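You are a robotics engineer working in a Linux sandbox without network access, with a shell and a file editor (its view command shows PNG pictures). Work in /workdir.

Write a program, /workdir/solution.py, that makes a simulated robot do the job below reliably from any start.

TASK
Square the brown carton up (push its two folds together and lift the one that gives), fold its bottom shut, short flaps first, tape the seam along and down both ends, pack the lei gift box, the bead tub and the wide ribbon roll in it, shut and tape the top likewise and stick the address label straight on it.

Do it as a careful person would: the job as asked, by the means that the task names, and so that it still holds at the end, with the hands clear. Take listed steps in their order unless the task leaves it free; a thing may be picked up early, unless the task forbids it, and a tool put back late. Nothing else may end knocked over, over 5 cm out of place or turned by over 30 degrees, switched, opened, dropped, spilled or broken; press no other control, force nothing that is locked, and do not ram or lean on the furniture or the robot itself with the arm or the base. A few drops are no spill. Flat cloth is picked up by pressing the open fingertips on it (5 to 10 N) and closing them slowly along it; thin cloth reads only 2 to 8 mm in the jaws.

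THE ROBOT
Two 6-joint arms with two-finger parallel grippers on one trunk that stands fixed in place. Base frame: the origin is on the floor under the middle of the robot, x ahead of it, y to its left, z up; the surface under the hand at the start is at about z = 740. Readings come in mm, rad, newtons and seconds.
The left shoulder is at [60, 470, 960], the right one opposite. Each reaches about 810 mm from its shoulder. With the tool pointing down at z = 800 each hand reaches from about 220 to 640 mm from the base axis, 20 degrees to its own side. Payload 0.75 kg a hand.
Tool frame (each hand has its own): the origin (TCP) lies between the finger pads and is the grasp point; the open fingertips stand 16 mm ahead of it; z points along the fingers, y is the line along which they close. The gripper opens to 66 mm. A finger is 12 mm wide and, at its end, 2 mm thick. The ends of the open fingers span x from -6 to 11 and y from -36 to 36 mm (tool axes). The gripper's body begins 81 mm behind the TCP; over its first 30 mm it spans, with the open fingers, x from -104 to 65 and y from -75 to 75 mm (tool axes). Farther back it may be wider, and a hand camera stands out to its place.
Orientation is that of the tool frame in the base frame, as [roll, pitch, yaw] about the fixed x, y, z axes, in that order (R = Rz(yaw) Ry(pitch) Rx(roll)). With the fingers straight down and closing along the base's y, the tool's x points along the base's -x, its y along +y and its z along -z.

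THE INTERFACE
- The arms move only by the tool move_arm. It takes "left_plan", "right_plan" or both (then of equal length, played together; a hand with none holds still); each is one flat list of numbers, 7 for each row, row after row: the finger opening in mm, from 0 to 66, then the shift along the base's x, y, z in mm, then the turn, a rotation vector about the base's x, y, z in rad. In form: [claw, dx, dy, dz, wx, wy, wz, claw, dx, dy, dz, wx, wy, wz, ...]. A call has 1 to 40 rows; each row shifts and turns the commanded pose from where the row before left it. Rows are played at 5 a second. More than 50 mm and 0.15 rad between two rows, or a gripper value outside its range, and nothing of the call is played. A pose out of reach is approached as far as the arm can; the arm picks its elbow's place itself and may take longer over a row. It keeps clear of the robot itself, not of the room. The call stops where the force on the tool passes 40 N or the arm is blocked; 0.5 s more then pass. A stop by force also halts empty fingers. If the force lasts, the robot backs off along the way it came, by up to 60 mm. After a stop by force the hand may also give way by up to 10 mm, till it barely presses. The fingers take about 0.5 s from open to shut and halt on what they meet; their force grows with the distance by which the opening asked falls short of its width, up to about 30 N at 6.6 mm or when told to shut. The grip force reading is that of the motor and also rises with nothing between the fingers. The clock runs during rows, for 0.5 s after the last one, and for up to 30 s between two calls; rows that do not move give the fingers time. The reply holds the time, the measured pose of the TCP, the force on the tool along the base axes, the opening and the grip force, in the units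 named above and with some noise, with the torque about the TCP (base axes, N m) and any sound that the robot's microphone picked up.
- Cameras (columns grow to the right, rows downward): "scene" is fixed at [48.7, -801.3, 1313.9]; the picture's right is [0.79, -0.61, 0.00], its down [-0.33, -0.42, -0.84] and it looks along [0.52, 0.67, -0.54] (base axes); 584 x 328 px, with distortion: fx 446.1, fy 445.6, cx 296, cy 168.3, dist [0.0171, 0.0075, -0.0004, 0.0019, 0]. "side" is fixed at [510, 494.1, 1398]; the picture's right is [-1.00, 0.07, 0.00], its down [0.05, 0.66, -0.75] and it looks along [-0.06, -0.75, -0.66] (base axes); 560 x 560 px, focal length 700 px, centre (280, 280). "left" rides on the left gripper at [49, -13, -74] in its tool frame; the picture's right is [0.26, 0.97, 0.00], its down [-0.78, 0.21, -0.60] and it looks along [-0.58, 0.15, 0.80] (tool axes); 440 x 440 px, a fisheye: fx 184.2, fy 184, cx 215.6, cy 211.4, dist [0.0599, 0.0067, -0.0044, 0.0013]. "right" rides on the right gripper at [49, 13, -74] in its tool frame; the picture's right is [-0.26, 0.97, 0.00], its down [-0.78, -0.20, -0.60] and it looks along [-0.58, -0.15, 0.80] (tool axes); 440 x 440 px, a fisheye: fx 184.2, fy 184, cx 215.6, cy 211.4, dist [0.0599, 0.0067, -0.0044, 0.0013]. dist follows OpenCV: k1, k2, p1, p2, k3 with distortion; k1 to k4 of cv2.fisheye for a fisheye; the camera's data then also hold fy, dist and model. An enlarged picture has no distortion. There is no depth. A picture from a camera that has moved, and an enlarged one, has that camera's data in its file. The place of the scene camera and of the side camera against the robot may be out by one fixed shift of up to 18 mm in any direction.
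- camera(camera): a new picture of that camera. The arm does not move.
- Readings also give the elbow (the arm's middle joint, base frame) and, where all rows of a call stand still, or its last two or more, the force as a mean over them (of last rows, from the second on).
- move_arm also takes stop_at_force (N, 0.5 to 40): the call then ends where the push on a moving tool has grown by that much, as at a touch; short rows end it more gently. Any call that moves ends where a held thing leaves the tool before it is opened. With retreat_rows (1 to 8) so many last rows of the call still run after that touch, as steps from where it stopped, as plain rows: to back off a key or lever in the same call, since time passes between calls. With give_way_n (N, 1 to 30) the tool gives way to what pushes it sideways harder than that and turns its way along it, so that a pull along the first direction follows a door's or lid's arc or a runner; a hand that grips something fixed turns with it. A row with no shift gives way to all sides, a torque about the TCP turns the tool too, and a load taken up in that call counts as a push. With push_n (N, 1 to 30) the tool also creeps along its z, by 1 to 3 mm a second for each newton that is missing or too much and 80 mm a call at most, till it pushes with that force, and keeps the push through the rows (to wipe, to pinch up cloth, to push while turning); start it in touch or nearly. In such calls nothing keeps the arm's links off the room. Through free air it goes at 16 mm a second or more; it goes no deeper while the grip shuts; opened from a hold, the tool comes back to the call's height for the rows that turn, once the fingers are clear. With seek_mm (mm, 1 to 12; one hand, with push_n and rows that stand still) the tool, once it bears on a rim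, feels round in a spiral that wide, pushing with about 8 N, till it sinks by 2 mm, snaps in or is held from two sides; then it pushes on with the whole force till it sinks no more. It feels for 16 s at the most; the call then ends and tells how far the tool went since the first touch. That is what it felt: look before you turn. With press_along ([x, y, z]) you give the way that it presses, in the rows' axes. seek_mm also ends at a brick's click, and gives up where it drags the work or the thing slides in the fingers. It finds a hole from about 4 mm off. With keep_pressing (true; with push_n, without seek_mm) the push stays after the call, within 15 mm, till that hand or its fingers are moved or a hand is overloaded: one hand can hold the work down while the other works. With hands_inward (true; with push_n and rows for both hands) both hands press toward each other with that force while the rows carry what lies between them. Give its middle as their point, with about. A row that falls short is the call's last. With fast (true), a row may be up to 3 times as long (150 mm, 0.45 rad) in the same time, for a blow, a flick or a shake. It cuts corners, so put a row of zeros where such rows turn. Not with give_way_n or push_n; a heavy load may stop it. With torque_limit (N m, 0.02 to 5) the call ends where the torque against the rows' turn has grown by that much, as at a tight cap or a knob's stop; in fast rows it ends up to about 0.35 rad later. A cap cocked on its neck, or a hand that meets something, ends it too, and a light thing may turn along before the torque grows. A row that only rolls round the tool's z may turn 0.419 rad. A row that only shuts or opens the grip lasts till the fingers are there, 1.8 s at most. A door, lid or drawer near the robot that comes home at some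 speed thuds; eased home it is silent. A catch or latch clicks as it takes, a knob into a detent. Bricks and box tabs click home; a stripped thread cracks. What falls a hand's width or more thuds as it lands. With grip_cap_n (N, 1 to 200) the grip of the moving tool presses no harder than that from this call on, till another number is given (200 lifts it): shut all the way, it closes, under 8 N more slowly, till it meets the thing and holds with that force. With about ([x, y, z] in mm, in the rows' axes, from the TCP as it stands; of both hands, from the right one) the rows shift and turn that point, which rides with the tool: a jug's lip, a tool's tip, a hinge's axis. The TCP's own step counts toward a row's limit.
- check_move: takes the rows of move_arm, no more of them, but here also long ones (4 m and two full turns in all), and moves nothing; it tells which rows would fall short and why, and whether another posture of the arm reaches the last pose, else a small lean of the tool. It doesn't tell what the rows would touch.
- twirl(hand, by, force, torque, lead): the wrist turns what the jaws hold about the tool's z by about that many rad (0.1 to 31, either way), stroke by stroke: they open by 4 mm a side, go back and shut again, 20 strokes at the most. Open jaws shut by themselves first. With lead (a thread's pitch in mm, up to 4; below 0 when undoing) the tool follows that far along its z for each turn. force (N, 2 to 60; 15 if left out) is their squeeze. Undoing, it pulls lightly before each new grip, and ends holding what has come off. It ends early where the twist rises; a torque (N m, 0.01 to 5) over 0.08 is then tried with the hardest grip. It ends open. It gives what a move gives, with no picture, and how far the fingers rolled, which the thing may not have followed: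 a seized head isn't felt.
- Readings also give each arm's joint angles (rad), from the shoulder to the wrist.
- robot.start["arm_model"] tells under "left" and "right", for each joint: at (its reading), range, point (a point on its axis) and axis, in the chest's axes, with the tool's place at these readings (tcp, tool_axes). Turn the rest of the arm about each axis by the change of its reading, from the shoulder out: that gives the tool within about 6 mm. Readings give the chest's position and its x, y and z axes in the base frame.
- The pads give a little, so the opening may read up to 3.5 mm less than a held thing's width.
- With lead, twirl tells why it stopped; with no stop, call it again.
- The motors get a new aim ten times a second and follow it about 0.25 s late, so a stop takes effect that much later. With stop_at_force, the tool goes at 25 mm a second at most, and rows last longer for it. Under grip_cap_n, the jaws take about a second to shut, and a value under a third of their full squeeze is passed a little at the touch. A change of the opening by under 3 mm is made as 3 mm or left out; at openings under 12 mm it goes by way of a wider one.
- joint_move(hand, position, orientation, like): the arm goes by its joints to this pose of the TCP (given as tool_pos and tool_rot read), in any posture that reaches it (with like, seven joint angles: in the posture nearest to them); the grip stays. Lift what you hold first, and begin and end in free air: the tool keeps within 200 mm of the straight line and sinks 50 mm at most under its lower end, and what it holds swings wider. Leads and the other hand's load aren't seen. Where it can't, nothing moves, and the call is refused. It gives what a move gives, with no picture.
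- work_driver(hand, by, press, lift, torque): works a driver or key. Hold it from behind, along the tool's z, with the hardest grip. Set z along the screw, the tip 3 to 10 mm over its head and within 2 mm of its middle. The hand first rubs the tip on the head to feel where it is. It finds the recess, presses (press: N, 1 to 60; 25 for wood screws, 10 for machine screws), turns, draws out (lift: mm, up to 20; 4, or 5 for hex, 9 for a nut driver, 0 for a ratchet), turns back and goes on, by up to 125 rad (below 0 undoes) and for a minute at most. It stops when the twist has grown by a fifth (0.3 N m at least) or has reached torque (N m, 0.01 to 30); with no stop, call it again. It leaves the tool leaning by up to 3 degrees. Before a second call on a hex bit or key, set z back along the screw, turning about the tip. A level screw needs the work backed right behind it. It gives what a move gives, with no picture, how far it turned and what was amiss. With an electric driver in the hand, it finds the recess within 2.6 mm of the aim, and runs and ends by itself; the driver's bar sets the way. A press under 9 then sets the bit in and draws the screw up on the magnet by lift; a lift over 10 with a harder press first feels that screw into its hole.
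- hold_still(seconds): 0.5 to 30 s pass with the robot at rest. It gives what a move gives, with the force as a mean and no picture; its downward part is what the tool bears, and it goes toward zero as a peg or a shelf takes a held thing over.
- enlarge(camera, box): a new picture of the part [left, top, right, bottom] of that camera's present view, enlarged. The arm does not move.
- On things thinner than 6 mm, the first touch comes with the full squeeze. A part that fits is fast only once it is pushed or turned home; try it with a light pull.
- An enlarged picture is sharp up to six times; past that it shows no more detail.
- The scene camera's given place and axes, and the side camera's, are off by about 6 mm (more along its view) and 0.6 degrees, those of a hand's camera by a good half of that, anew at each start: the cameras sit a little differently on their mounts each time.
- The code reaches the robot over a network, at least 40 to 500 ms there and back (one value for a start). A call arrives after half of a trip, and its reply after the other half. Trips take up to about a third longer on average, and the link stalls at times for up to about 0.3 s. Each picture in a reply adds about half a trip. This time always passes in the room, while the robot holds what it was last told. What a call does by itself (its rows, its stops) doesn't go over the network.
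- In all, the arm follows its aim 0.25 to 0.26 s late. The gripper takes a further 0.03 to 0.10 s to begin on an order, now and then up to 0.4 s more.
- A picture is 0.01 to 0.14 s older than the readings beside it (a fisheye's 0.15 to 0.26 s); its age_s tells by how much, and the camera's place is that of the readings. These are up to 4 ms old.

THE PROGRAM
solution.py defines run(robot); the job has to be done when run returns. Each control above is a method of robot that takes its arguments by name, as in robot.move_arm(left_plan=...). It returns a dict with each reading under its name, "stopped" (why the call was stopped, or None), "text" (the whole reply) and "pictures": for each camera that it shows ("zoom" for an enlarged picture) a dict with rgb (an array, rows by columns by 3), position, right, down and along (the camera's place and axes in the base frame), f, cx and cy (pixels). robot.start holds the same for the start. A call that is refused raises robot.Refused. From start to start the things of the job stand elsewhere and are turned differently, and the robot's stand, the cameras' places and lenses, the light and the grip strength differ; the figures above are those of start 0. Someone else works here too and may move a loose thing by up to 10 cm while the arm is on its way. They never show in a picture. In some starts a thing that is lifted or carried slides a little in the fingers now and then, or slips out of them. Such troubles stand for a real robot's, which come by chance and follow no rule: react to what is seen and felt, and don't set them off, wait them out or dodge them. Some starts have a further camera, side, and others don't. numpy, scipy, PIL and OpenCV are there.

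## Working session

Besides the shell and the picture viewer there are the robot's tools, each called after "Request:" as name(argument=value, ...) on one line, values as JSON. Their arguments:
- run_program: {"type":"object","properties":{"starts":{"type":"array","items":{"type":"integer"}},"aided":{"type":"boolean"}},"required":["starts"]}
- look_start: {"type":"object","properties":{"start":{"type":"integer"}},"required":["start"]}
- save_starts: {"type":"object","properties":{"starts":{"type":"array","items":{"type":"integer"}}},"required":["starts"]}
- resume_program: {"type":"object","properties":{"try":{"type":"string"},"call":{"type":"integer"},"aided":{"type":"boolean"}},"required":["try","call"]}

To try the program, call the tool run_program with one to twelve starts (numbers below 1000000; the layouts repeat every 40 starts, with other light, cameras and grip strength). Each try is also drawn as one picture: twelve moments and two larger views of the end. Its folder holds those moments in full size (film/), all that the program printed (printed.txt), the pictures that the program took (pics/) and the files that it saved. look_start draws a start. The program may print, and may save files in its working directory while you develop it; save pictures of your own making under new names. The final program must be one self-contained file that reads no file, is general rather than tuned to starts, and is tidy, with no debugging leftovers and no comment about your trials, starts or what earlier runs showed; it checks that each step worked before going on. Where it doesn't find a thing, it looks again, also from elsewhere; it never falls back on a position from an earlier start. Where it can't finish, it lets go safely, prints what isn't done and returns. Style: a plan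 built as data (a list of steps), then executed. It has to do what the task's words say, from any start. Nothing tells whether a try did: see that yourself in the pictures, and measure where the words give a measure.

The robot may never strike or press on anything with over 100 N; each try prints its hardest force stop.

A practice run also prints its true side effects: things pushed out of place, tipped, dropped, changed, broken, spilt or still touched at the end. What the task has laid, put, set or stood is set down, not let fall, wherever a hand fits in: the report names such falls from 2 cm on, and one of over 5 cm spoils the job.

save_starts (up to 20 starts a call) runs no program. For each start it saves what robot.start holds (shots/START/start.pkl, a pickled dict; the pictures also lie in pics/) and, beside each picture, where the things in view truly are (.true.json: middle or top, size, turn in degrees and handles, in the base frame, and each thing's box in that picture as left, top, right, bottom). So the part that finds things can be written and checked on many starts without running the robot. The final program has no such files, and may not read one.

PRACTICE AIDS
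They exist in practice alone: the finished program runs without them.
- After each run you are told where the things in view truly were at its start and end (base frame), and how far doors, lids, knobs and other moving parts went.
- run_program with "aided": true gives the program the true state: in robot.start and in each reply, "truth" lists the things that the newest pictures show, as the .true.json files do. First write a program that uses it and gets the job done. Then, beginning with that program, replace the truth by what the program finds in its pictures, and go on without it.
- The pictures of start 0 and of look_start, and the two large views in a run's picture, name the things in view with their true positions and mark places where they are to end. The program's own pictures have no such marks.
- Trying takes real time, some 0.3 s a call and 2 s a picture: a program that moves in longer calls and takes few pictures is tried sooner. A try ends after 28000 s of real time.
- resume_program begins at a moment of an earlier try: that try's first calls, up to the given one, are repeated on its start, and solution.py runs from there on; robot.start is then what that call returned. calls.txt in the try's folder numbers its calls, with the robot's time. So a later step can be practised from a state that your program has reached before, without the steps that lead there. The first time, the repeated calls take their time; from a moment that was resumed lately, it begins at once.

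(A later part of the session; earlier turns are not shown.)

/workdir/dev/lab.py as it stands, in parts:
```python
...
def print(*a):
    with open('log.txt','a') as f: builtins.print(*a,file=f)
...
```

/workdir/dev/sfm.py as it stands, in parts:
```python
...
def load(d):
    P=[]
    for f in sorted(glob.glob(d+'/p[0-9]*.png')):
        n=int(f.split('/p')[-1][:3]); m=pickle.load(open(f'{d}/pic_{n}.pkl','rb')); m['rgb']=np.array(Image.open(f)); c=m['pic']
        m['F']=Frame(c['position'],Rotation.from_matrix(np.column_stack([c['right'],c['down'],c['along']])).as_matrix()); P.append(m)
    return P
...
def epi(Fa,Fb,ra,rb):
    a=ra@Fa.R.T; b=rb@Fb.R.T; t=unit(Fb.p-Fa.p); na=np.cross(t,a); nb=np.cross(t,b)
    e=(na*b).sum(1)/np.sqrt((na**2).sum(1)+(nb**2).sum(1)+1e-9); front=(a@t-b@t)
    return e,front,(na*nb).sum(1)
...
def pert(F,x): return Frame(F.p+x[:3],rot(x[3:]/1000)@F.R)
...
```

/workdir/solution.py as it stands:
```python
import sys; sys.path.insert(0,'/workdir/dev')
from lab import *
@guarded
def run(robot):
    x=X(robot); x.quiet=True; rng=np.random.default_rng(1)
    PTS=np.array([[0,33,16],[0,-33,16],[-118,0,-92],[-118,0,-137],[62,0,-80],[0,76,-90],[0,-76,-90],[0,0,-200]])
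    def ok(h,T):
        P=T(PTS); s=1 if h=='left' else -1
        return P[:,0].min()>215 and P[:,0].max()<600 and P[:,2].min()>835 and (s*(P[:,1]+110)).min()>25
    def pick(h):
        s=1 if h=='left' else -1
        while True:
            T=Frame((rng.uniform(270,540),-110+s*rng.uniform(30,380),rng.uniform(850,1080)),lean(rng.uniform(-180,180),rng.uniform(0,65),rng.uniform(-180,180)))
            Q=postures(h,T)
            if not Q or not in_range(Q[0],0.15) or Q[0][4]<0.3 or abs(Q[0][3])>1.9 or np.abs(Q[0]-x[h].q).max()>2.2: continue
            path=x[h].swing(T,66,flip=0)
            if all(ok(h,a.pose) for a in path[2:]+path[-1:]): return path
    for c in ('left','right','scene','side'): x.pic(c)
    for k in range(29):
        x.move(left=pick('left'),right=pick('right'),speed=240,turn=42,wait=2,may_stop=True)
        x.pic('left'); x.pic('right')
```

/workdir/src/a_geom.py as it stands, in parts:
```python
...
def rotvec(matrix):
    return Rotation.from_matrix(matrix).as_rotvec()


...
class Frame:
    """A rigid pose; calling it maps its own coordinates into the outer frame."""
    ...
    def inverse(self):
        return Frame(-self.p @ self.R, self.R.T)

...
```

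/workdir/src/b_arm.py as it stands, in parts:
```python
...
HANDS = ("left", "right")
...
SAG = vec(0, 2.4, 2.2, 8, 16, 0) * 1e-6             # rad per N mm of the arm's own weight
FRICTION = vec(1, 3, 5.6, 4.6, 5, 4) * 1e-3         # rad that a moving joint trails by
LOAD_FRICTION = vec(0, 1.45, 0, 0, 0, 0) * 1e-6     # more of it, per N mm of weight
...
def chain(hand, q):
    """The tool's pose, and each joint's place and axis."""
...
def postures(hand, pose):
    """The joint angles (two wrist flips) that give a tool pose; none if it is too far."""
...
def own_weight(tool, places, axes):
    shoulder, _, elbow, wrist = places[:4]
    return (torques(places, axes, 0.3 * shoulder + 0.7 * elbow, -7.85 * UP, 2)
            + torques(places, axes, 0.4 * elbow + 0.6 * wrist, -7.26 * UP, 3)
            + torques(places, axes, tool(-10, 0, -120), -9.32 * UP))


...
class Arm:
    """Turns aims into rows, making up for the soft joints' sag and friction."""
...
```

```bash
cd /workdir && cat dev/lab.py dev/mock.py dev/sfm.py
```

```text
"""experiment harness around the real motion layer"""
import sys,pickle,builtins,warnings; sys.path.insert(0,'/workdir/src'); warnings.simplefilter('ignore')
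from b_arm import *
from PIL import Image
np.set_printoptions(precision=1,suppress=True,linewidth=200)
V=vec
def print(*a):
    with open('log.txt','a') as f: builtins.print(*a,file=f)
class Spy:
    def __init__(s,robot,n=0): s.rb=robot; s.start=robot.start; s.n=n; s.Refused=robot.Refused; s.T={}; s.r=robot.start
    def __getattr__(s,name):
        if name.startswith('__'): raise AttributeError(name)
        def f(**k):
            r=getattr(s.rb,name)(**k); s.n+=1
            if 'truth' in r and r.get('pictures'): s.T={t['name']:t for t in r['truth']}
            if 'left_tool_pos' in r: s.r=r
            for key in r:
                if 'sound' in key: print(s.n,key,r[key])
            return r
        return f
def tipat(p,R,off=(0,0,16)): return Frame(np.asarray(p,float)-R@np.asarray(off,float),R)
def proj(c,P):
    Q=np.asarray(P,float)-c['position']; x=Q@c['right']; y=Q@c['down']; z=Q@c['along']
    if c.get('model')=='fisheye':
        r=np.hypot(x,y)+1e-9; t=np.arctan2(r,z); k=c['dist']; d=t*(1+k[0]*t**2+k[1]*t**4+k[2]*t**6+k[3]*t**8)/r; x,y=x*d,y*d
    else: x,y=x/z,y/z
    return np.stack([c['cx']+c['f']*x,c['cy']+c.get('fy',c['f'])*y],-1)
def short(T):
    a=' '.join(sorted(''.join(w[0] for w in n.split()[2:][::-1]).replace('fb','B',1).replace('ft','T',1)+'=%.3g'%t['now'] for n,t in T.items() if 'now' in t and (abs(t['now'])>1.5) and 'back wall' not in n))
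    return a+' '+' '.join(f"{n[-6:]}{[int(v) for v in T[n]['centre']]} y{T[n]['yaw']:.0f} t{T[n]['tilt']}" for n in ('brown carton',) if n in T)
class X(Arms):
    def __init__(s,robot,frm=None):
        s.k={}; s.quiet=False
        if frm:
            d=pickle.load(open(f'/workdir/runs/{frm[0]}/st_{frm[1]}.pkl','rb')); s.robot=Spy(robot,frm[1]); s.arm=d['arm']; s.k=d['k']; s.robot.r=d['r']; s.robot.T=d['T']
        else: Arms.__init__(s,Spy(robot))
        for c,p in robot.start.get('pictures',{}).items():
            if c in('side','scene'): s.k.setdefault(c,{k:v for k,v in p.items() if k!='rgb'})
    @property
    def T(s): return s.robot.T
    def ang(s,n): return np.nan if type(s.robot.rb).__name__=='Mock' else s.T.get('brown carton '+n,{}).get('now',np.nan)
    def play(s,rows,may_stop,**o):
        try: return Arms.play(s,rows,may_stop,**o)
        except Trouble as e: print('TROUBLE',str(e)[:110]); s.pic('side',truth=True); s.pic('scene'); raise
        finally:
            for h in rows:
                a=s[h]
                with open('track.pkl','ab') as f: pickle.dump((h,a.q,a.slack,a.trim,a.aim.push,a.pose.p,a.pose.R,a.force),f)
                if not s.quiet: print(f"{s.robot.n} t{s.robot.r['time']:.0f} {h[0]} tip{a.pose(0,0,16)} e{a.pose.p-a.aim.pose.p} F{a.force} w{a.width}")
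    def mark(s):
        pickle.dump(dict(arm=s.arm,cmd={h:[a.command.p,a.command.R] for h,a in s.arm.items()},r={k:v for k,v in s.robot.r.items() if k!='pictures'},k=s.k,T=s.T),open(f'st_{s.robot.n}.pkl','wb'))
    def pic(s,cam,box=None,truth=False):
        r=s.robot.enlarge(camera=cam,box=box) if box else s.robot.camera(camera=cam)
        p=list(r['pictures'].values())[0]; n=s.robot.n
        pickle.dump(dict(cam=cam,pic={k:v for k,v in p.items() if k!='rgb'},T=s.T,r={k:v for k,v in s.robot.r.items() if k!='pictures'}),open(f'pic_{n}.pkl','wb'))
        Image.fromarray(p['rgb']).save(f'p{n:03d}_{cam}.png'); s.mark()
        if truth: print(n,'TRUTH',short(s.T))
        return p
    def zoom(s,cam,P,half,truth=True):
        c=s.k.get(cam) or s.robot.camera(camera=cam)['pictures'][cam]
        u,v=proj(c,P); h=c['f']*half/np.linalg.norm(np.asarray(P)-c['position']); w=h*(584/328 if cam=='scene' else 1)
        W,H={'scene':(584,328),'side':(560,560)}.get(cam,(440,440)); u=np.clip(u,w,W-w); v=np.clip(v,h,H-h)
        return s.pic(cam,[max(0,int(u-w)),max(0,int(v-h)),min(W,int(u+w)),min(H,int(v+h))],truth=truth)
def guarded(f):
    def run(robot):
        try: f(robot)
        except Trouble as e:
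            print('ENDED',str(e)[:100])
            if type(robot).__name__=='Mock': raise
    return run
"""dry run of solution.py on a kinematic stand-in: catches code errors, reach and joint limits"""
import warnings; warnings.simplefilter("ignore")
import sys,os,pickle,glob,runpy,re
sys.path[:0]=['/workdir/dev','/workdir/src']
from kin import *
src=open('/workdir/solution.py').read()
class Mock:
    class Refused(Exception): pass
    def __init__(s):
        m=re.search(r"X\(robot,\('(\w+)',(\d+)\)",src); st=sys.argv[1] if len(sys.argv)>1 else '37'
        s.start=pickle.load(open(f'/workdir/shots/{st}/start.pkl','rb')); s.pics=s.start['pictures']; s.r=dict(s.start); s.n=0
        s.T={}
        for f in sorted(glob.glob('/workdir/runs/018_start37/pic_*.pkl')): s.T.update(pickle.load(open(f,'rb'))['T'])
        s.cmd={h:[V(*s.r[h+'_tool_pos']),Rot.from_euler('xyz',s.r[h+'_tool_rot']).as_matrix()] for h in SH}
        if m:
            d=pickle.load(open(f'/workdir/runs/{m[1]}/st_{m[2]}.pkl','rb')); s.r=dict(d['r']); s.cmd={h:list(d['cmd'][h][:2]) for h in SH}; s.n=int(m[2])
            for f in sorted(glob.glob(f'/workdir/runs/{m[1]}/pic_*.pkl'),key=lambda f:int(f.split('_')[-1][:-4])):
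                if int(f.split('_')[-1][:-4])<=s.n: s.T.update(pickle.load(open(f,'rb'))['T'])
        s.q={h:q6(h,s.r[h+'_joint angles']) for h in SH}
    def move_arm(s,left_plan=None,right_plan=None,**k):
        s.n+=1
        for h,pl in (('left',left_plan),('right',right_plan)):
            if pl is None: continue
            bad=set()
            for row in np.reshape(pl,(-1,7)):
                assert np.linalg.norm(row[1:4])<=50 and np.linalg.norm(row[4:])<=0.15 or k.get('fast')
                c=s.cmd[h]; c[0]=c[0]+row[1:4]; c[1]=Rv(row[4:])@c[1]
                C=[q for q in (ik(h,*c,f) for f in (0,1)) if q is not None]
                if not C: bad.add('reach'); continue
                q=min(C,key=lambda q:np.abs(q-s.q[h]).sum())
                if np.abs(q-s.q[h]).max()>0.6: bad.add('jump')
                if ((q<LIM[:,0])|(q>LIM[:,1])).any(): bad.add('limit%s'%np.where((q<LIM[:,0])|(q>LIM[:,1]))[0])
                if abs(q[4])<0.15: bad.add('sing')
                s.q[h]=q
            if bad and s.__dict__.setdefault('w',[]).append(1) is None and len(s.w)<7: print('call',s.n,h,bad,np.round(deg(s.q[h])))
            s.r[h+'_tool_pos']=list(c[0]); s.r[h+'_tool_rot']=list(Rot.from_matrix(c[1]).as_euler('xyz')); s.r[h+'_joint angles']=q7(h,s.q[h]); s.r[h+'_width']=row[0]
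        s.r['stopped']=None
        for h in SH: s.r[h+'_mean force']=[0,0,0]
        return dict(s.r)
    def check_move(s,**k): s.n+=1; return dict(text="ok")
    def hold_still(s,**k): s.n+=1; return dict(s.r)
    def camera(s,camera): s.n+=1; return dict(pictures={camera:s.pics[camera]},truth=list(s.T.values()))
    def enlarge(s,camera,box): s.n+=1; return dict(pictures={'zoom':s.pics[camera]},truth=list(s.T.values()))
os.makedirs('/tmp/mock',exist_ok=True); os.chdir('/tmp/mock')
runpy.run_path('/workdir/solution.py')['run'](Mock()); print('mock ok')
import sys,glob,pickle,cv2,time; sys.path.insert(0,'/workdir/src')
from b_arm import *
from PIL import Image
import scipy.sparse as sp, scipy.sparse.linalg as spl
np.set_printoptions(precision=2,suppress=True,linewidth=200)
def load(d):
    P=[]
    for f in sorted(glob.glob(d+'/p[0-9]*.png')):
        n=int(f.split('/p')[-1][:3]); m=pickle.load(open(f'{d}/pic_{n}.pkl','rb')); m['rgb']=np.array(Image.open(f)); c=m['pic']
        m['F']=Frame(c['position'],Rotation.from_matrix(np.column_stack([c['right'],c['down'],c['along']])).as_matrix()); P.append(m)
    return P
def rays(c,uv):
    K=np.array([[c['f'],0,c['cx']],[0,c.get('fy',c['f']),c['cy']],[0,0,1]]); 
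    if c.get('model')=='fisheye':
        m=(uv-[c['cx'],c['cy']])/[c['f'],c['fy']]; td=np.linalg.norm(m,axis=1); t=td.copy(); k=c['dist']
        for _ in range(12): t=td/(1+k[0]*t**2+k[1]*t**4+k[2]*t**6+k[3]*t**8)
        return np.column_stack([m*(np.sin(t)/td)[:,None],np.cos(t)])
    m=cv2.undistortPoints(uv[:,None].astype(float),K,np.array(c.get('dist') or [0]*5,float))[:,0]; r=np.column_stack([m,np.ones(len(m))]); return r/np.linalg.norm(r,axis=1)[:,None]
def feats(P):
    masks={}
    for h in HANDS:
        I=np.array([p['rgb'].mean(2) for p in P if p['cam']==h]); masks[h]=cv2.erode((np.percentile(I,85,axis=0)>115).astype(np.uint8),np.ones((9,9)))
    S=cv2.SIFT_create(contrastThreshold=0.015,enable_precise_upscale=True)
    for p in P:
        k,d=S.detectAndCompute(cv2.cvtColor(p['rgb'],cv2.COLOR_RGB2GRAY),masks.get(p['cam'])); p['uv']=np.array([a.pt for a in k]); p['d']=np.sqrt(d/d.sum(1)[:,None]); p['ray']=rays(p['pic'],p['uv'])
def epi(Fa,Fb,ra,rb):
    a=ra@Fa.R.T; b=rb@Fb.R.T; t=unit(Fb.p-Fa.p); na=np.cross(t,a); nb=np.cross(t,b)
    e=(na*b).sum(1)/np.sqrt((na**2).sum(1)+(nb**2).sum(1)+1e-9); front=(a@t-b@t)
    return e,front,(na*nb).sum(1)
def match(P):
    M=[]
    for i,a in enumerate(P):
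        for j in range(i):
            b=P[j]; s=a['d']@b['d'].T; k=s.argmax(1); top=np.sqrt(np.maximum(2-2*np.sort(s,1)[:,-2:],0)); g=np.where((top[:,1]<0.8*top[:,0])&(s.argmax(0)[k]==np.arange(len(k))))[0]
            if len(g)==0: continue
            e,f,sd=epi(a['F'],b['F'],a['ray'][g],b['ray'][k[g]]); g=g[(abs(e)<0.08)&(f>-0.05)&(sd>0)]
            if len(g)>=6: M.append((i,j,g,k[g]))
    return M
def pert(F,x): return Frame(F.p+x[:3],rot(x[3:]/1000)@F.R)
def solve_epi(P,M):
    X=np.zeros((len(P),6))
    for sc in (0.04,0.03,0.02,0.015,0.01,0.007,0.005,0.004,0.003,0.003,0.002,0.002,0.002):
        w0=np.tile(1/np.array([8,8,8,35,35,35.])**2,len(P)); H=np.diag(w0); g=w0*X.ravel()
        Fs=[[pert(p['F'],x)]+[pert(p['F'],x+0.1*e) for e in np.eye(6)] for p,x in zip(P,X)]
        for i,j,a,b in M:
            ra,rb=P[i]['ray'][a],P[j]['ray'][b]; e=epi(Fs[i][0],Fs[j][0],ra,rb)[0]
            J=(np.array([epi(F,Fs[j][0],ra,rb)[0] for F in Fs[i][1:]]+[epi(Fs[i][0],F,ra,rb)[0] for F in Fs[j][1:]])-e).T/0.1
            w=1/(1+(e/sc)**2)**2/sc**2; ix=np.r_[6*i:6*i+6,6*j:6*j+6]; H[np.ix_(ix,ix)]+=J.T@(J*w[:,None]); g[ix]+=J.T@(w*e)
        X-=np.linalg.solve(H,g).reshape(-1,6)
    for p,x in zip(P,X): p['G']=pert(p['F'],x)
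if __name__=='__main__':
  for s in (16,37,13):
    t=time.time(); P=load(f'/workdir/runs/044_start{s}'); feats(P); M=match(P); solve_epi(P,M)
    E=[epi(P[i]['G'],P[j]['G'],P[i]['ray'][a],P[j]['ray'][b])[0] for i,j,a,b in M]; n=np.zeros(len(P),int)
    for (i,j,_,_),e in zip(M,E): n[[i,j]]+=(abs(e)<0.004).sum()
    e=np.concatenate(E); print(s,len(M),len(e),(abs(e)<0.004).mean(),np.median(abs(e)),n,time.time()-t)
    for p,k in zip(P,n): del p['rgb'],p['d']; p['n']=k
    pickle.dump((P,M),open(f'/workdir/tmp/sfm{s}.pkl','wb'))
```

```bash
cd /workdir && sed -i "s/c.get('dist') or \[0\]\*5/c.get('dist',[0]*5)/" dev/sfm.py && timeout 550 python3 dev/sfm.py
```

```text
16 990 21489 0.7228814742426357 0.0013076672280720805 [ 879  716  476  359  608  357  911  360  525  324  263  251  581  113  902  588 1003  263  718  417  712  235  633  179  717  329  520  506  807  460  962  137  545  503  538  486  464  617  949
  252  279  101  639  180  985  194 1051  481  954  241  389  150  471  262  746  528  728  111  339  240  502  332] 11.980786561965942
37 985 24373 0.7448406023058303 0.0012735239977516486 [ 806 1298  654   85  766  413 1077  641  607  485  550  436  585  138 1154  685 1374  285  807  439  696  280  894  149 1152  377  425  800  800  674 1059  177  362  453  869  548  186  542  696
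  512  664  201  587  303 1137  204 1104  488  713  325  486  387  380  345 1012  517 1014  188  312  227  298  480] 11.841458559036255
13 1062 26844 0.7580837431083296 0.0011213217436406883 [1024 1036  992  562  762  670  491  894  830  446  551  306  363  265  892  230  641  723 1447  324  659  417  557  460 1007  433  527  495  799  810 1273  496 1262  270  472  579 1237  652  485
  870 1399  589  742  122  667  344 1062  288 1506  548 1191  392  783  305  381  348  329  734  583  145  718  315] 12.700866222381592
```

View /workdir/start0/pics/000_side.png

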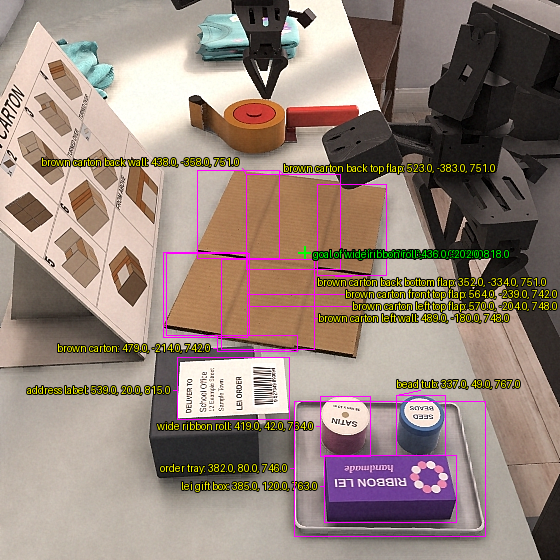

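View /workdir/start0/pics/000_scene.png

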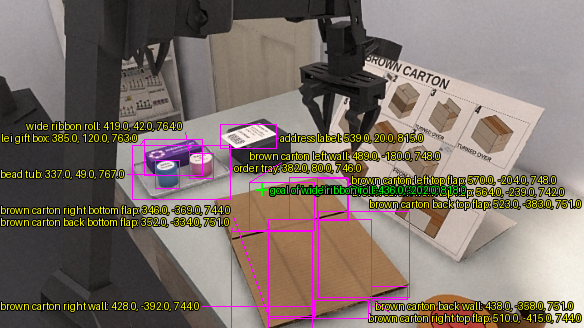

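```bash
cd /workdir && cat > dev/sfm2.py <<'E'
import sys; sys.path.insert(0,'/workdir/dev')
from sfm import *
for s in (16,37,13):
    P,M=pickle.load(open(f'/workdir/tmp/sfm{s}.pkl','rb'))
    for h in ('left','right','scene','side'):
        Q=[p for p in P if p['cam']==h]
        dp=np.array([p['G'].p-p['F'].p for p in Q]); dr=np.degrees([rotvec(p['G'].R@p['F'].R.T) for p in Q]); dl=np.degrees([rotvec(p['F'].R.T@p['G'].R) for p in Q])
        print(s,h,'dp',dp.mean(0),dp.std(0),'dr',dr.mean(0),dr.std(0),'loc',dl.mean(0),dl.std(0))
print(P[0]['r'].keys()); print(P[0]['pic'])
E
python3 dev/sfm2.py
```

```text
16 left dp [-1.47 -1.83 -2.  ] [4.2  2.77 4.14] dr [ 2.14 -1.04 -1.22] [0.95 1.02 1.06] loc [-1.75 -0.37  0.51] [1.56 1.37 1.55]
16 right dp [1.01 2.31 1.85] [2.09 3.4  2.72] dr [-0.79 -0.11  1.12] [0.53 0.41 0.56] loc [-0.65  0.88 -0.64] [0.57 0.59 0.6 ]
16 scene dp [  4.6  -10.58  13.81] [0. 0. 0.] dr [ 0.4   1.62 -0.57] [0. 0. 0.] loc [-0.46 -0.56  1.6 ] [0. 0. 0.]
16 side dp [13.86  1.24 -8.72] [0. 0. 0.] dr [-0.5   1.23 -0.61] [0. 0. 0.] loc [ 0.86  1.14 -0.29] [0. 0. 0.]
37 left dp [1.66 1.13 2.56] [2.78 3.1  3.88] dr [-3.73  1.14  2.75] [0.61 0.64 0.96] loc [ 2.04  1.1  -2.7 ] [2.07 2.   1.89]
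37 right dp [-0.44 -1.54 -2.46] [2.63 5.35 3.02] dr [ 3.14 -0.55 -1.51] [0.77 1.55 1.02] loc [2.72 0.03 0.64] [1.45 1.94 1.67]
37 scene dp [-5.14 11.5  -6.4 ] [0. 0. 0.] dr [-0.36 -0.3  -0.72] [0. 0. 0.] loc [-0.19  0.81  0.21] [0. 0. 0.]
37 side dp [-12.71  10.14   2.89] [0. 0. 0.] dr [-0.38 -0.45 -0.08] [0. 0. 0.] loc [-0.6   0.05  0.06] [0. 0. 0.]
13 left dp [ 3.49  0.   -0.63] [1.78 1.9  2.16] dr [-0.53  1.49 -1.27] [1.51 1.57 0.88] loc [ 1.22 -0.4   2.26] [1.01 1.   0.92]
13 right dp [-3.3  -0.09  1.55] [7.07 6.24 3.19] dr [ 0.02 -1.24  2.01] [0.66 0.54 0.65] loc [-0.02  2.05 -0.96] [1.07 0.49 0.43]
13 scene dp [  1.32   7.52 -18.22] [0. 0. 0.] dr [0.66 0.35 0.61] [0. 0. 0.] loc [ 0.37 -0.89  0.01] [0. 0. 0.]
13 side dp [ 6.16 -7.42 -5.57] [0. 0. 0.] dr [ 0.27  0.35 -0.42] [0. 0. 0.] loc [ 0.05 -0.08  0.6 ] [0. 0. 0.]
dict_keys(['stopped', 'text', 'time', 'left_tool_pos', 'left_tool_rot', 'left_force', 'left_torque', 'left_width', 'left_finger_force', 'left_joint angles', 'left_elbow', 'right_tool_pos', 'right_tool_rot', 'right_force', 'right_torque', 'right_width', 'right_finger_force', 'right_joint angles', 'right_elbow', 'chest position', 'chest axes', 'truth', 'arm_model'])
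{'position': array([ 299.1,   42.3, 1088.9]), 'right': array([-0.25,  0.97,  0.02]), 'down': array([0.78, 0.19, 0.59]), 'along': array([ 0.57,  0.16, -0.81]), 'f': 184.2, 'cx': 215.6, 'cy': 211.4, 'fy': 184.0, 'dist': array([ 0.06,  0.01, -0.  ,  0.  ]), 'model': 'fisheye', 'age_s': 0.214}
```

```bash
cd /workdir && cat > dev/sfm2.py <<'E'
import sys; sys.path.insert(0,'/workdir/dev')
from sfm import *
from scipy.optimize import least_squares
def prep(P,M):
    for p in P:
        if p['cam'] in HANDS:
            h=p['cam']; a=Arm(h,p['r']); p['q']=a.q; p['tool']=a.pose; p['mount']=a.pose.inverse()@p['F']; p['w']=own_weight(*chain(h,a.q))
    I,J,A,B=[],[],[],[]
    for i,j,a,b in M:
        e=epi(P[i]['G'],P[j]['G'],P[i]['ray'][a],P[j]['ray'][b])[0]; g=abs(e)<0.005
        if g.sum()<6 or g.mean()<0.4: continue
        I+=[i]*g.sum(); J+=[j]*g.sum(); A.append(P[i]['ray'][a[g]]); B.append(P[j]['ray'][b[g]])
    return np.array(I),np.array(J),np.vstack(A),np.vstack(B)
def epiall(Fs,D):
    I,J,A,B=D; R=np.array([F.R for F in Fs]); p=np.array([F.p for F in Fs])
    a=np.einsum('nij,nj->ni',R[I],A); b=np.einsum('nij,nj->ni',R[J],B); t=p[J]-p[I]; t/=np.linalg.norm(t,axis=1)[:,None]
    na=np.cross(t,a); nb=np.cross(t,b); return (na*b).sum(1)/np.sqrt((na**2).sum(1)+(nb**2).sum(1)+1e-9)
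def truetool(p,y):
    return pert(Frame(),np.r_[y[24:27],0,0,0])@chain(p['cam'],p['q']+(y[:6]+y[6:12]*p['w']/1000+y[18:24]*np.tanh(p['w']/50))/1000)[0]
N=27
def poses(P,x):
    Fs=[]
    for p in P:
        c=p['cam']
        if c in HANDS:
            y=x[N*HANDS.index(c):][:N]; Fs.append(truetool(p,y)@pert(p['mount'],y[12:18]))
        else: Fs.append(pert(p['F'],x[2*N+6*(c=='side'):][:6]))
    return Fs
if __name__=='__main__':
  for s in (16,37,13):
    P,M=pickle.load(open(f'/workdir/tmp/sfm{s}.pkl','rb')); D=prep(P,M)
    print(s,'free',1000*np.median(abs(epiall([p['G'] for p in P],D))))
    for name,fl,bl,bs in (('off',0,0,0),('flex',1,0,0),('flex+bl',1,1,0),('all',1,1,1)):
        sg=np.r_[np.tile(np.r_[[60]*6,np.array([0,10,10,30,30,30])*fl,[3]*3,[7]*3,np.array([0,0,0,10,10,10])*bl,[5*bs]*3],2),np.tile([12,12,12,12,12,12],2)]+1e-6
        f=lambda u: np.r_[(lambda e:np.sign(e)*np.sqrt(2*np.log1p(e*e/2)))(epiall(poses(P,u*sg),D)/0.001),u]
        r=least_squares(f,np.zeros(len(sg)),max_nfev=25); x=r.x*sg
        print(' ',name,'%.3f'%(1000*np.median(abs(epiall(poses(P,x),D)))),int(r.cost))
        if name in('off','flex+bl','all'):
          for k in (0,1): y=x[N*k:][:N]; print('    off',y[:6],'flex',y[7:12],'mount',y[12:18],'bl',y[21:24],'base',y[24:27])
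          print('    fixed',x[2*N:])
        pickle.dump(x,open(f'/workdir/tmp/cal{s}_{name}.pkl','wb'))
E
sed -i 's/np.set_printoptions(precision=2/np.set_printoptions(precision=1/' dev/sfm.py; timeout 570 python3 dev/sfm2.py
```

```text
16 free 0.7811947295486588
  off 1.130 11446
    off [-19.9   4.7  -6.4  69.6  -1.3 -27.3] flex [-0.  0. -0.  0.  0.] mount [ 3.  -1.5 -1.  -2.3  0.5  0.3] bl [-0. -0. -0.] base [ 0. -0.  0.]
    off [  7.1  -1.5  -0.8 -16.  -22.9 -11.3] flex [-0.  0.  0. -0. -0.] mount [-1.8  2.8 -3.4  2.8 -1.1 -2.1] bl [ 0. -0.  0.] base [-0.  0.  0.]
    fixed [  1.5 -12.3   2.7  14.    5.4  -5.4   0.4  -4.7  -3.7  -6.    0.6  -5.5]
  flex 1.060 10832
  flex+bl 1.049 10795
    off [-19.    3.6 -11.4  69.9  -1.5 -30.6] flex [-0.1  1.4 -0.7 -1.4 46.4] mount [ 2.9 -1.3 -0.8 -2.5  0.6  3.5] bl [ 0.3  0.1 -2.3] base [ 0. -0.  0.]
    off [  7.6   5.   -5.4 -16.4 -24.7 -13.6] flex [-0.3  0.4 -5.7 -4.4 48.1] mount [-0.8  2.6 -4.   2.3 -2.8 -0.8] bl [-0.3 -0.3 -3.5] base [-0.  0.  0.]
    fixed [  1.8 -12.4   3.7  13.4   4.3  -4.3  -0.2  -4.3  -3.7  -6.5  -0.1  -4.9]
  all 1.038 10701
    off [-16.6   1.3 -10.8  69.9  -1.3 -31.3] flex [-0.   1.5 -0.9 -1.8 55.4] mount [ 2.9 -1.3 -0.9 -2.5  0.5  4.2] bl [ 0.3  0.1 -2.9] base [-1.2 -0.3 -1.3]
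    off [  9.    3.9  -6.1 -16.6 -25.3 -14.9] flex [-0.2  1.  -3.9 -4.  34.1] mount [-1.1  2.6 -3.3  2.5 -2.7  0.4] bl [-0.3 -0.  -2.4] base [0.9 2.3 1.4]
    fixed [ 3.9 -8.4  4.2 11.6  5.3 -2.9 -2.  -3.1 -4.8 -7.1 -0.7 -3.5]
37 free 0.814020017467916
  off 1.143 14260
    off [ 22.8   2.1  -2.9 -62.7 -23.4 -21.6] flex [-0.  0. -0. -0.  0.] mount [-0.4  1.7 -0.5  1.3 -2.2  2.1] bl [-0.  0.  0.] base [-0. -0.  0.]
    off [-23.4   7.6  -7.4  62.7 -19.1 -20.9] flex [ 0. -0. -0. -0. -0.] mount [-2.3  3.8  5.6  3.6  3.5 -3.4] bl [-0.  0.  0.] base [-0.  0.  0.]
    fixed [ 4.2  4.1 -5.5 -1.8  1.4 -7.9  8.9  4.7 -3.1  2.2  2.5  7.7]
  flex 1.134 13890
  flex+bl 1.116 13792
    off [ 22.8  -7.2  -1.2 -62.6 -23.2 -21.6] flex [ 0.4  0.5 -0.9 -1.9 78.1] mount [-0.4  1.8 -0.7  1.7 -2.3  2.1] bl [ 0.1 -0.2 -4.9] base [-0. -0.  0.]
    off [-22.4   6.1  -6.8  63.1 -18.6 -22. ] flex [  0.1  -0.2  -5.3  -4.6 -33.2] mount [-1.9  4.1  3.8  4.1  2.8 -2.3] bl [-0.4 -0.4  0.9] base [ 0. -0.  0.]
    fixed [ 3.3  4.7 -2.7 -2.4  0.3 -7.7  6.9  6.6 -0.4  0.5  2.   6.9]
  all 1.062 12983
    off [ 18.8  -4.   -2.3 -63.1 -22.8 -27.3] flex [ 0.1  0.  -2.6 -2.2 48.8] mount [-0.3  2.  -0.9  1.7 -2.1  7.5] bl [ 0.2 -0.2 -2.4] base [ 0.4  3.5 -0.5]
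    off [-20.6  11.4  -7.6  63.4 -19.1 -23.4] flex [ -0.4  -1.   -7.1  -3.3 -44.8] mount [-1.5  4.7  4.1  4.8  2.1 -0.4] bl [-0.4 -0.7  1.3] base [-1.4 -4.8  0.4]
    fixed [ 1.1 -0.2 -1.3 -1.  -0.2 -8.4  4.7  7.7  1.6 -1.6  1.4  3.8]
13 free 0.7314774198322667
  off 0.898 12444
    off [ 20.   -2.3   0.4 -36.2   5.6  46.5] flex [ 0. -0.  0. -0.  0.] mount [-1.8  0.5 -0.  -7.7  2.6 12.7] bl [ 0.  0. -0.] base [0. 0. 0.]
    off [ 13.2  -0.6   1.3 -17.1 -27.5 -20. ] flex [-0. -0. -0.  0. -0.] mount [  7.5  -0.6 -11.9  -0.6   0.4  -2.1] bl [0. 0. 0.] base [ 0. -0.  0.]
    fixed [  1.9  16.9 -10.4   4.5  -0.2  13.8   5.2   7.9   2.7  -2.9   0.3  -4.2]
  flex 0.882 12329
  flex+bl 0.882 12298
    off [ 20.2  -4.9   1.1 -36.2   5.8  47.8] flex [  0.3  -0.   -1.4  -1.3 -20.1] mount [-1.8  0.5 -0.2 -7.4  2.5 11.2] bl [0.1 0.2 1.8] base [-0.  0.  0.]
    off [ 13.5  -0.4   0.3 -17.3 -27.4 -21. ] flex [-0.   0.1 -0.8 -0.8  7.1] mount [  7.5  -0.5 -12.   -0.5   0.4  -1. ] bl [0.  0.2 0. ] base [-0.  0. -0.]
    fixed [ 2.  16.9 -9.9  4.4 -0.4 14.   5.2  7.8  3.3 -3.   0.2 -3.9]
  all 0.882 12284
    off [ 17.2  -4.2   0.8 -36.2   5.7  47.6] flex [  0.2   0.   -1.3  -1.1 -22.2] mount [-1.8  0.5 -0.2 -7.4  2.5 11.4] bl [0.1 0.2 2. ] base [ 1.3 -1.3  0.9]
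    off [ 10.7  -0.2   0.6 -17.2 -27.2 -21.7] flex [-0.1 -0.  -1.3 -1.   7.2] mount [  7.5  -0.4 -12.2  -0.4   0.3  -0.2] bl [0.  0.2 0. ] base [-1.5 -2.  -0. ]
    fixed [-0.6 14.3 -9.5  4.5 -0.7 11.   1.5  5.2  4.3 -2.8  0.  -6.9]
```

```bash
cd /workdir
cat > tmp/t1.py <<'E'
import sys,pickle,glob; sys.path.insert(0,'/workdir/src')
from b_arm import *
np.set_printoptions(precision=2,suppress=True,linewidth=200)
R=[]
for f in glob.glob('/workdir/runs/044_*/track.pkl'):
    with open(f,'rb') as fh:
        while True:
            try: h,q,sl,tr,push,p,Rm,F=pickle.load(fh)
            except EOFError: break
            qm=min(postures(h,Frame(p,Rm)),key=lambda o:abs(o-q).sum()); w=own_weight(*chain(h,q))
            cmd=q+tr-SAG*w+0.9*(FRICTION+LOAD_FRICTION*abs(w))*sl
            R.append((f,h,q,qm,cmd,w,sl,p-chain(h,q)[0].p))
print(len(R))
for f in sorted({r[0] for r in R}):
  for h in HANDS:
    S=[r for r in R if r[0]==f and r[1]==h]; e=np.array([r[3]-r[2] for r in S])*1000; d=np.array([r[7] for r in S])
    print(f[-18:-10],h[0],e.mean(0),e.std(0),d.mean(0),d.std(0))
e=np.array([r[3]-r[4] for r in R])*1000; w=np.array([r[5] for r in R])/1000; sl=np.array([r[6] for r in R])
for j in range(6):
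    A=np.c_[np.ones(len(e)),w[:,j],sl[:,j],sl[:,j]*abs(w[:,j])]; c=np.linalg.lstsq(A,e[:,j],rcond=None)[0]; print(j,c,(e[:,j]-A@c).std(),w[:,j].min(),w[:,j].max())
E
python3 tmp/t1.py; cat runs/044_start16/solution.py
```

```text
174
_start13 l [-0.62 -6.61  1.29  1.74  1.87 -1.08] [1.95 3.43 7.27 6.2  5.   6.27] [-0.48  0.48  2.71] [0.96 1.22 0.85]
_start13 r [ 2.81 -3.47 -1.7  -3.42  3.19  3.78] [3.45 2.75 3.76 3.76 4.73 6.37] [-0.4   0.64  1.96] [0.99 0.82 0.71]
_start16 l [-0.77 -4.26  0.11  1.14  0.74  0.73] [1.95 2.43 5.16 4.3  5.56 5.72] [-0.21 -0.04  2.05] [0.96 0.93 0.84]
_start16 r [ 2.49 -2.59 -1.94 -1.62  1.16  4.31] [2.72 2.13 3.21 3.86 5.28 5.38] [0.06 0.84 1.64] [0.9 0.8 0.7]
_start37 l [-1.29 -3.54 -1.94  1.9   1.92 -0.16] [2.26 2.73 4.65 4.37 5.28 5.59] [-0.22 -0.33  2.33] [0.93 0.89 0.73]
_start37 r [ 1.9  -3.31 -3.23 -2.36  3.03  4.68] [2.94 2.34 2.61 4.06 5.29 6.4 ] [0.07 0.44 2.18] [0.87 0.66 0.58]
0 [ 0.85  0.   -1.92  0.  ] 2.930814937903896 0.0 0.0
1 [-1.12  2.03 -0.79 -1.68] 2.7232881029618192 2.1655681910156463 9.98479456051928
2 [ 0.02  1.86  1.88 -2.3 ] 4.491429888534192 2.8253422484482593 4.486786229194636
3 [-0.57 13.18 -3.18  1.65] 4.7712883027768545 -0.5871375040609043 0.6167129883519047
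4 [ 1.36  7.48 -4.38  7.57] 3.9486842739276335 -0.5847332334148062 0.5173452872319988
5 [ 1.88 24.27 -1.72 12.86] 5.936289090876759 -0.07243149093187844 0.08253399841126981
import sys; sys.path.insert(0,'/workdir/dev')
from lab import *
@guarded
def run(robot):
    x=X(robot); x.quiet=True; rng=np.random.default_rng(1)
    PTS=np.array([[0,33,16],[0,-33,16],[-118,0,-92],[-118,0,-137],[62,0,-80],[0,76,-90],[0,-76,-90],[0,0,-200]])
    def ok(h,T):
        P=T(PTS); s=1 if h=='left' else -1
        return P[:,0].min()>215 and P[:,0].max()<600 and P[:,2].min()>835 and (s*(P[:,1]+110)).min()>25
    def pick(h):
        s=1 if h=='left' else -1
        while True:
            T=Frame((rng.uniform(270,540),-110+s*rng.uniform(30,380),rng.uniform(850,1080)),lean(rng.uniform(-180,180),rng.uniform(0,65),rng.uniform(-180,180)))
            Q=postures(h,T)
            if not Q or not in_range(Q[0],0.15) or Q[0][4]<0.3 or abs(Q[0][3])>1.9 or np.abs(Q[0]-x[h].q).max()>2.2: continue
            path=x[h].swing(T,66,flip=0)
            if all(ok(h,a.pose) for a in path[2:]+path[-1:]): return path
    for c in ('left','right','scene','side'): x.pic(c)
    for k in range(29):
        x.move(left=pick('left'),right=pick('right'),speed=240,turn=42,wait=2,may_stop=True)
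        x.pic('left'); x.pic('right')
```

```bash
cd /workdir && cat dev/lay.py | head -30; python3 dev/lay.py | cut -c1-170
```

```text
import json,glob,numpy as np
def things(s):
    T={}
    for f in sorted(glob.glob(f'/workdir/shots/{s}/pics/*.true.json')):
        for t in json.load(open(f))['things']: T[t['name'].replace('order carton','brown carton')]=t
    return T
if __name__=='__main__':
  names=set()
  for s in range(40):
    T=things(s); o=f'{s:2d} '; names|=set(T)
    for n in ('brown carton','order tray','address label','red tape gun'):
        t=T.get(n); o+=(f"{n[-5:]}({t['centre'][0]:.0f},{t['centre'][1]:.0f},{t['yaw']:.0f}) " if t else '- ')
    c=T.get('brown carton',{}).get('centre',[0,0])
    print(o,'dL %.0f dR %.0f'%(np.hypot(c[0]-60,c[1]-470),np.hypot(c[0]-60,c[1]+470)),'S' if glob.glob(f'/workdir/shots/{s}/pics/*side.png') else '')
  print(names)
 0 arton(479,-214,-106)  tray(382,80,-5) label(539,20,-90) -  dL 802 dR 491 S
 1 -  tray(366,134,-97) label(549,123,-85) -  dL 474 dR 474 S
 2 arton(445,-125,-90)  tray(364,162,-117) label(539,120,-90) -  dL 709 dR 517 S
 3 -  tray(415,163,-97) label(605,178,-73) -  dL 474 dR 474 S
 4 arton(368,-68,-109)  tray(331,168,178) label(526,146,-77) -  dL 620 dR 506 S
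 5 arton(457,-86,-90)  tray(425,181,-93) label(596,155,-74) -  dL 683 dR 552 S
 6 arton(473,-192,-89)  tray(389,75,3) label(549,78,-95) -  dL 780 dR 498 S
 7 -  tray(380,155,-3) label(551,183,-107) -  dL 474 dR 474 S
 8 arton(440,-115,-101)  tray(362,177,83) label(503,145,-89) -  dL 698 dR 520 S
 9 arton(404,-215,-110)  tray(346,115,-98) label(508,86,-72) -  dL 767 dR 428 S
10 arton(349,-134,-63)  tray(340,190,82) label(524,61,-104) -  dL 670 dR 443 S
11 arton(483,-246,-105)  tray(354,49,98) label(528,13,-60) -  dL 832 dR 479 S
12 arton(455,-181,-99) - label(634,91,-86) -  dL 761 dR 489 S
13 arton(448,-236,-68)  tray(413,114,92) label(562,-22,-98) -  dL 806 dR 453 S
14 arton(399,-140,-97)  tray(396,114,-177) label(584,51,-98) -  dL 698 dR 473 S
15 arton(503,-167,-112)  tray(416,149,-88) label(589,95,-80) -  dL 776 dR 537 S
16 arton(479,-87,-92)  tray(455,199,-99) label(626,151,-99) -  dL 697 dR 568 S
17 arton(445,-125,-90) - label(539,120,-90) -  dL 709 dR 517 S
18 arton(451,-68,-71)  tray(385,287,114) label(572,158,-72) -  dL 665 dR 561 S
19 arton(438,-157,-106)  tray(366,120,-105) label(546,106,-53) -  dL 732 dR 491 S
20 arton(377,-53,-80)  tray(344,282,8) label(502,163,-86) -  dL 612 dR 524 S
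21 arton(460,-125,-82)  tray(383,130,-28) label(570,138,-104) -  dL 717 dR 528 S
22 -  tray(383,111,-175) label(560,62,-70) -  dL 474 dR 474 S
23 arton(385,-146,-84)  tray(346,124,-93) label(514,70,-77) -  dL 696 dR 459 S
24 -  tray(359,156,70) label(569,97,-70) -  dL 474 dR 474 S
25 arton(460,-145,-130)  tray(371,135,-79) label(546,100,-88) -  dL 734 dR 515 S
26 arton(388,-34,-79)  tray(373,291,-77) label(552,188,-97) -  dL 601 dR 546 S
27 arton(371,-58,-95)  tray(330,257,169) label(531,171,-62) -  dL 613 dR 516 S
28 arton(410,-123,-89) - label(546,129,-59) -  dL 689 dR 493 S
29 arton(428,-55,-65)  tray(364,223,178) label(520,204,-83) -  dL 641 dR 555 S
30 -  tray(426,107,-168) label(611,129,-67) -  dL 474 dR 474 S
31 -  tray(352,187,77) label(555,121,-71) -  dL 474 dR 474 S
32 arton(403,-147,-89)  tray(377,159,-106) label(555,154,-100) -  dL 706 dR 471 S
33 arton(398,-125,-65)  tray(370,173,-74) label(537,118,-89) -  dL 684 dR 483 S
34 arton(498,-142,-99)  tray(373,107,-98) label(549,131,-112) -  dL 753 dR 547 S
35 arton(391,-14,-101)  tray(374,254,71) label(554,129,-71) -  dL 586 dR 563 S
36 arton(450,-159,-124)  tray(394,215,107) label(577,149,-101) -  dL 740 dR 499 S
37 arton(450,-117,-90)  tray(375,248,89) label(535,173,-70) -  dL 705 dR 526 S
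38 arton(445,-133,-71)  tray(371,207,-95) label(546,133,-70) -  dL 715 dR 512 S
39 arton(430,-216,-105)  tray(340,87,79) label(489,20,-90) -  dL 779 dR 449 S
{'brown carton left bottom flap', 'wide ribbon roll', 'brown carton back bottom flap', 'brown carton left top flap', 'brown carton inside', 'brown carton back wall', 'car
```

```bash
cd /workdir && cat runs/042_start16/solution.py; python3 - <<'E'
import pickle
m=pickle.load(open('/workdir/runs/044_start16/pic_4.pkl','rb'))
for n,t in m['T'].items(): print({k:v for k,v in t.items() if k not in('box',)})
E
```

```text
import sys; sys.path.insert(0,'/workdir/dev')
from lab import *
@guarded
def run(robot):
    x=X(robot); L=x['left']; R=x['right']; x.quiet=True
    x.move(right=Frame((440,-450,930),lean(0,0))); x.pic('right')
    g=x.T['red tape gun']; G=Frame(g['centre'],rot_z(g['yaw'])); print(g); D=lean(g['yaw'],0); p=G(-43,-17,-4); x.k['gun']=(p+V(0,-170,0),D)
    x.move(right=Aim(Frame(p+V(0,0,50),D),50)); x.move(right=Frame(p,D),speed=70); x.move(right=Aim(grip=0),wait=2)
    x.move(right=[Frame(p+V(0,0,80),D),Frame(p+V(0,-170,80),D),Frame(p+V(0,-170,1),D)],speed=80); x.move(right=[Aim(grip=50),Aim(),Aim(),Frame(p+V(0,-170,130),D)])
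    C=Frame((479,-87,0),rot_z(-92))@Frame((-110,-127,0)); A=rot_z(-2); u,v=C.R[:,0],C.R[:,1]; x.quiet=False
    RL=A@aimed((0.32,-0.25,-1),(0,-1,0)); RL2=A@aimed((0.5,-0.3,-1),(0,-1,0)); K=(6,0,16); RH=lean(0,0,90); S=70
    x.move(left=L.swing(tipat(C(S,-18,830),RL,K),0),right=R.swing(tipat(C(200,160,850),RH),60))
    x.move(left=tipat(C(S,-18,752),RL,K),right=tipat(C(200,160,760),RH),speed=80)
    x.move(left=Aim(tipat(C(S,-18,738),RL,K),push=(0,0,-3)),right=Aim(tipat(C(200,160,751),RH),push=(0,0,-10)),speed=20); z0=L.pose(K)[2]; zr=R.pose(0,0,16)[2]-12
    h=4
    for k in range(4):
        x.move(left=tipat(C(S,-18,z0+h),RL,K),speed=20); x.settle('left',within=1,tries=2)
        x.move(left=Aim(tipat(C(S,8,z0+h),RL,K),push=1.5*v),speed=15)
        p=L.pose(K)
        x.move(left=Aim(tipat((p[0],p[1],z0),RL,K),push=(1.5,0,-4)),speed=15)
        d=L.pose(K)[2]-z0; print('h',h,'d',d)
        x.pic('left',[180,140,260,220])
        if 0.6<d<4: break
        h+=2 if d<=0.6 else -2
        x.move(left=tipat((p[0]-5,p[1],z0+d+4),RL,K),speed=20)
    RR=lean(90,48,90); N=(0,25*np.sign(-RR[2,1]),16); z0=zr; x.k.update(z0=z0)
    def look(): print('L',L.pose(K),L.force); x.zoom('side',C(185,100,800),260)
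    def arc(a,F=2):
        c,s=np.cos(np.radians(a)),np.sin(np.radians(a))
        return Aim(tipat(C(215+140*c+3*s,22,z0+3+140*s-3*c),RR,N),push=(0,F,0))
    x.move(left=Aim(push=(1,0,-12)),right=R.aim.pose.shifted(80*UP))
    x.move(right=R.swing(tipat(C(382,22,800),RR,N),50)); x.move(right=tipat(C(382,22,z0+9),RR,N),speed=60)
    x.move(right=[Aim(tipat(C(s,22,z0),RR,N),push=(0,1.5,-2)) for s in(382,356)],speed=15); x.pic('right')
    x.move(right=[arc(a) for a in (5,10,15,20)],speed=25); look()
    if x.ang("left wall")<8: return
    x.move(left=Aim(tipat(L.aim.pose(K),RL2,K),push=(1,0,-12)))
    x.move(right=[arc(a) for a in range(25,51,5)],speed=40); look()
    if x.ang("left wall")<30: return
    x.move(right=[arc(a) for a in range(55,91,5)],speed=40); look()
    x.move(right=[arc(a,0) for a in range(90,59,-5)],speed=40); look()
    x.move(right=[arc(a,0) for a in range(60,29,-5)],speed=40); look()
{'name': 'brown carton', 'centre': [479.0, -87.0, 742.0], 'size': [220.0, 101.0, 4.0], 'yaw': -92.0, 'tilt': 0, 'foot_top_z': [740.0, 743.0]}
{'name': 'lei gift box', 'centre': [495.0, 193.0, 763.0], 'size': [125.0, 52.0, 38.0], 'yaw': -97.0, 'tilt': 0, 'foot_top_z': [744.0, 782.0]}
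{'name': 'brown carton inside', 'top': [434.0, -86.0, 818.0], 'size': [208.0, 138.0], 'yaw': -92.0}
{'name': 'bead tub', 'centre': [427.0, 246.0, 767.0], 'size': [48.0, 48.0, 46.0], 'yaw': -99.0, 'tilt': 0, 'foot_top_z': [744.0, 790.0]}
{'name': 'wide ribbon roll', 'centre': [414.0, 165.0, 764.0], 'size': [52.0, 52.0, 40.0], 'yaw': -109.0, 'tilt': 0, 'foot_top_z': [744.0, 784.0]}
{'name': 'address label', 'centre': [626.0, 151.0, 815.0], 'size': [76.0, 114.0, 0.0], 'yaw': -99.0, 'tilt': 0, 'foot_top_z': [814.0, 816.0]}
{'name': 'order tray', 'centre': [455.0, 199.0, 746.0], 'size': [190.0, 160.0, 12.0], 'yaw': -99.0, 'tilt': 0, 'foot_top_z': [740.0, 752.0]}
{'name': 'brown carton front bottom flap', 'centre': [390.0, -84.0, 742.0], 'handles': [[362.0, -48.0, 742.0]], 'moves': 'turns', 'axis': [0.03, 1.0, 0.0], 'pivot': [428.0, -86.0, 742.0], 'now': 0.0, 'shut_open': [90.0, 0.0]}
{'name': 'brown carton back bottom flap', 'centre': [386.0, -234.0, 751.0], 'handles': [[355.0, -269.0, 751.0]], 'moves': 'turns', 'axis': [-0.03, -1.0, 0.0], 'pivot': [424.0, -235.0, 751.0], 'now': 0.0, 'shut_open': [90.0, 0.0]}
{'name': 'brown carton left bottom flap', 'centre': [395.0, -49.0, 748.0], 'handles': [[365.0, -72.0, 749.0]], 'moves': 'turns', 'axis': [-0.03, -1.0, 0.03], 'pivot': [433.0, -51.0, 748.0], 'now': 0.0, 'shut_open': [90.0, 0.0]}
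{'name': 'brown carton right bottom flap', 'centre': [388.0, -269.0, 744.0], 'handles': [[359.0, -245.0, 744.0]], 'moves': 'turns', 'axis': [0.03, 1.0, -0.03], 'pivot': [427.0, -271.0, 744.0], 'now': -0.0, 'shut_open': [90.0, 0.0]}
{'name': 'brown carton back wall', 'centre': [474.0, -237.0, 751.0], 'moves': 'turns', 'axis': [-1.0, 0.03, 0.0], 'pivot': [471.0, -347.0, 749.0], 'now': 178.0, 'shut_open': [90.0, 0.0]}
{'name': 'brown carton left wall', 'centre': [480.0, -52.0, 748.0], 'moves': 'turns', 'axis': [-1.0, 0.03, 0.0], 'pivot': [478.0, -127.0, 749.0], 'now': 2.0, 'shut_open': [90.0, 0.0]}
{'name': 'brown carton right wall', 'centre': [473.0, -272.0, 744.0], 'moves': 'turns', 'axis': [-1.0, 0.03, 0.0], 'pivot': [476.0, -197.0, 743.0], 'now': 2.0, 'shut_open': [90.0, 0.0]}
{'name': 'label feeder', 'centre': [651.0, 146.0, 777.0], 'size': [120.0, 118.0, 75.0], 'yaw': -99.0, 'tilt': 0, 'foot_top_z': [740.0, 815.0]}
{'name': 'brown carton left top flap', 'centre': [565.0, -54.0, 748.0], 'handles': [[595.0, -55.0, 748.0]], 'moves': 'turns', 'axis': [0.03, 1.0, -0.03], 'pivot': [527.0, -53.0, 748.0], 'now': 0.0, 'shut_open': [90.0, 0.0]}
```

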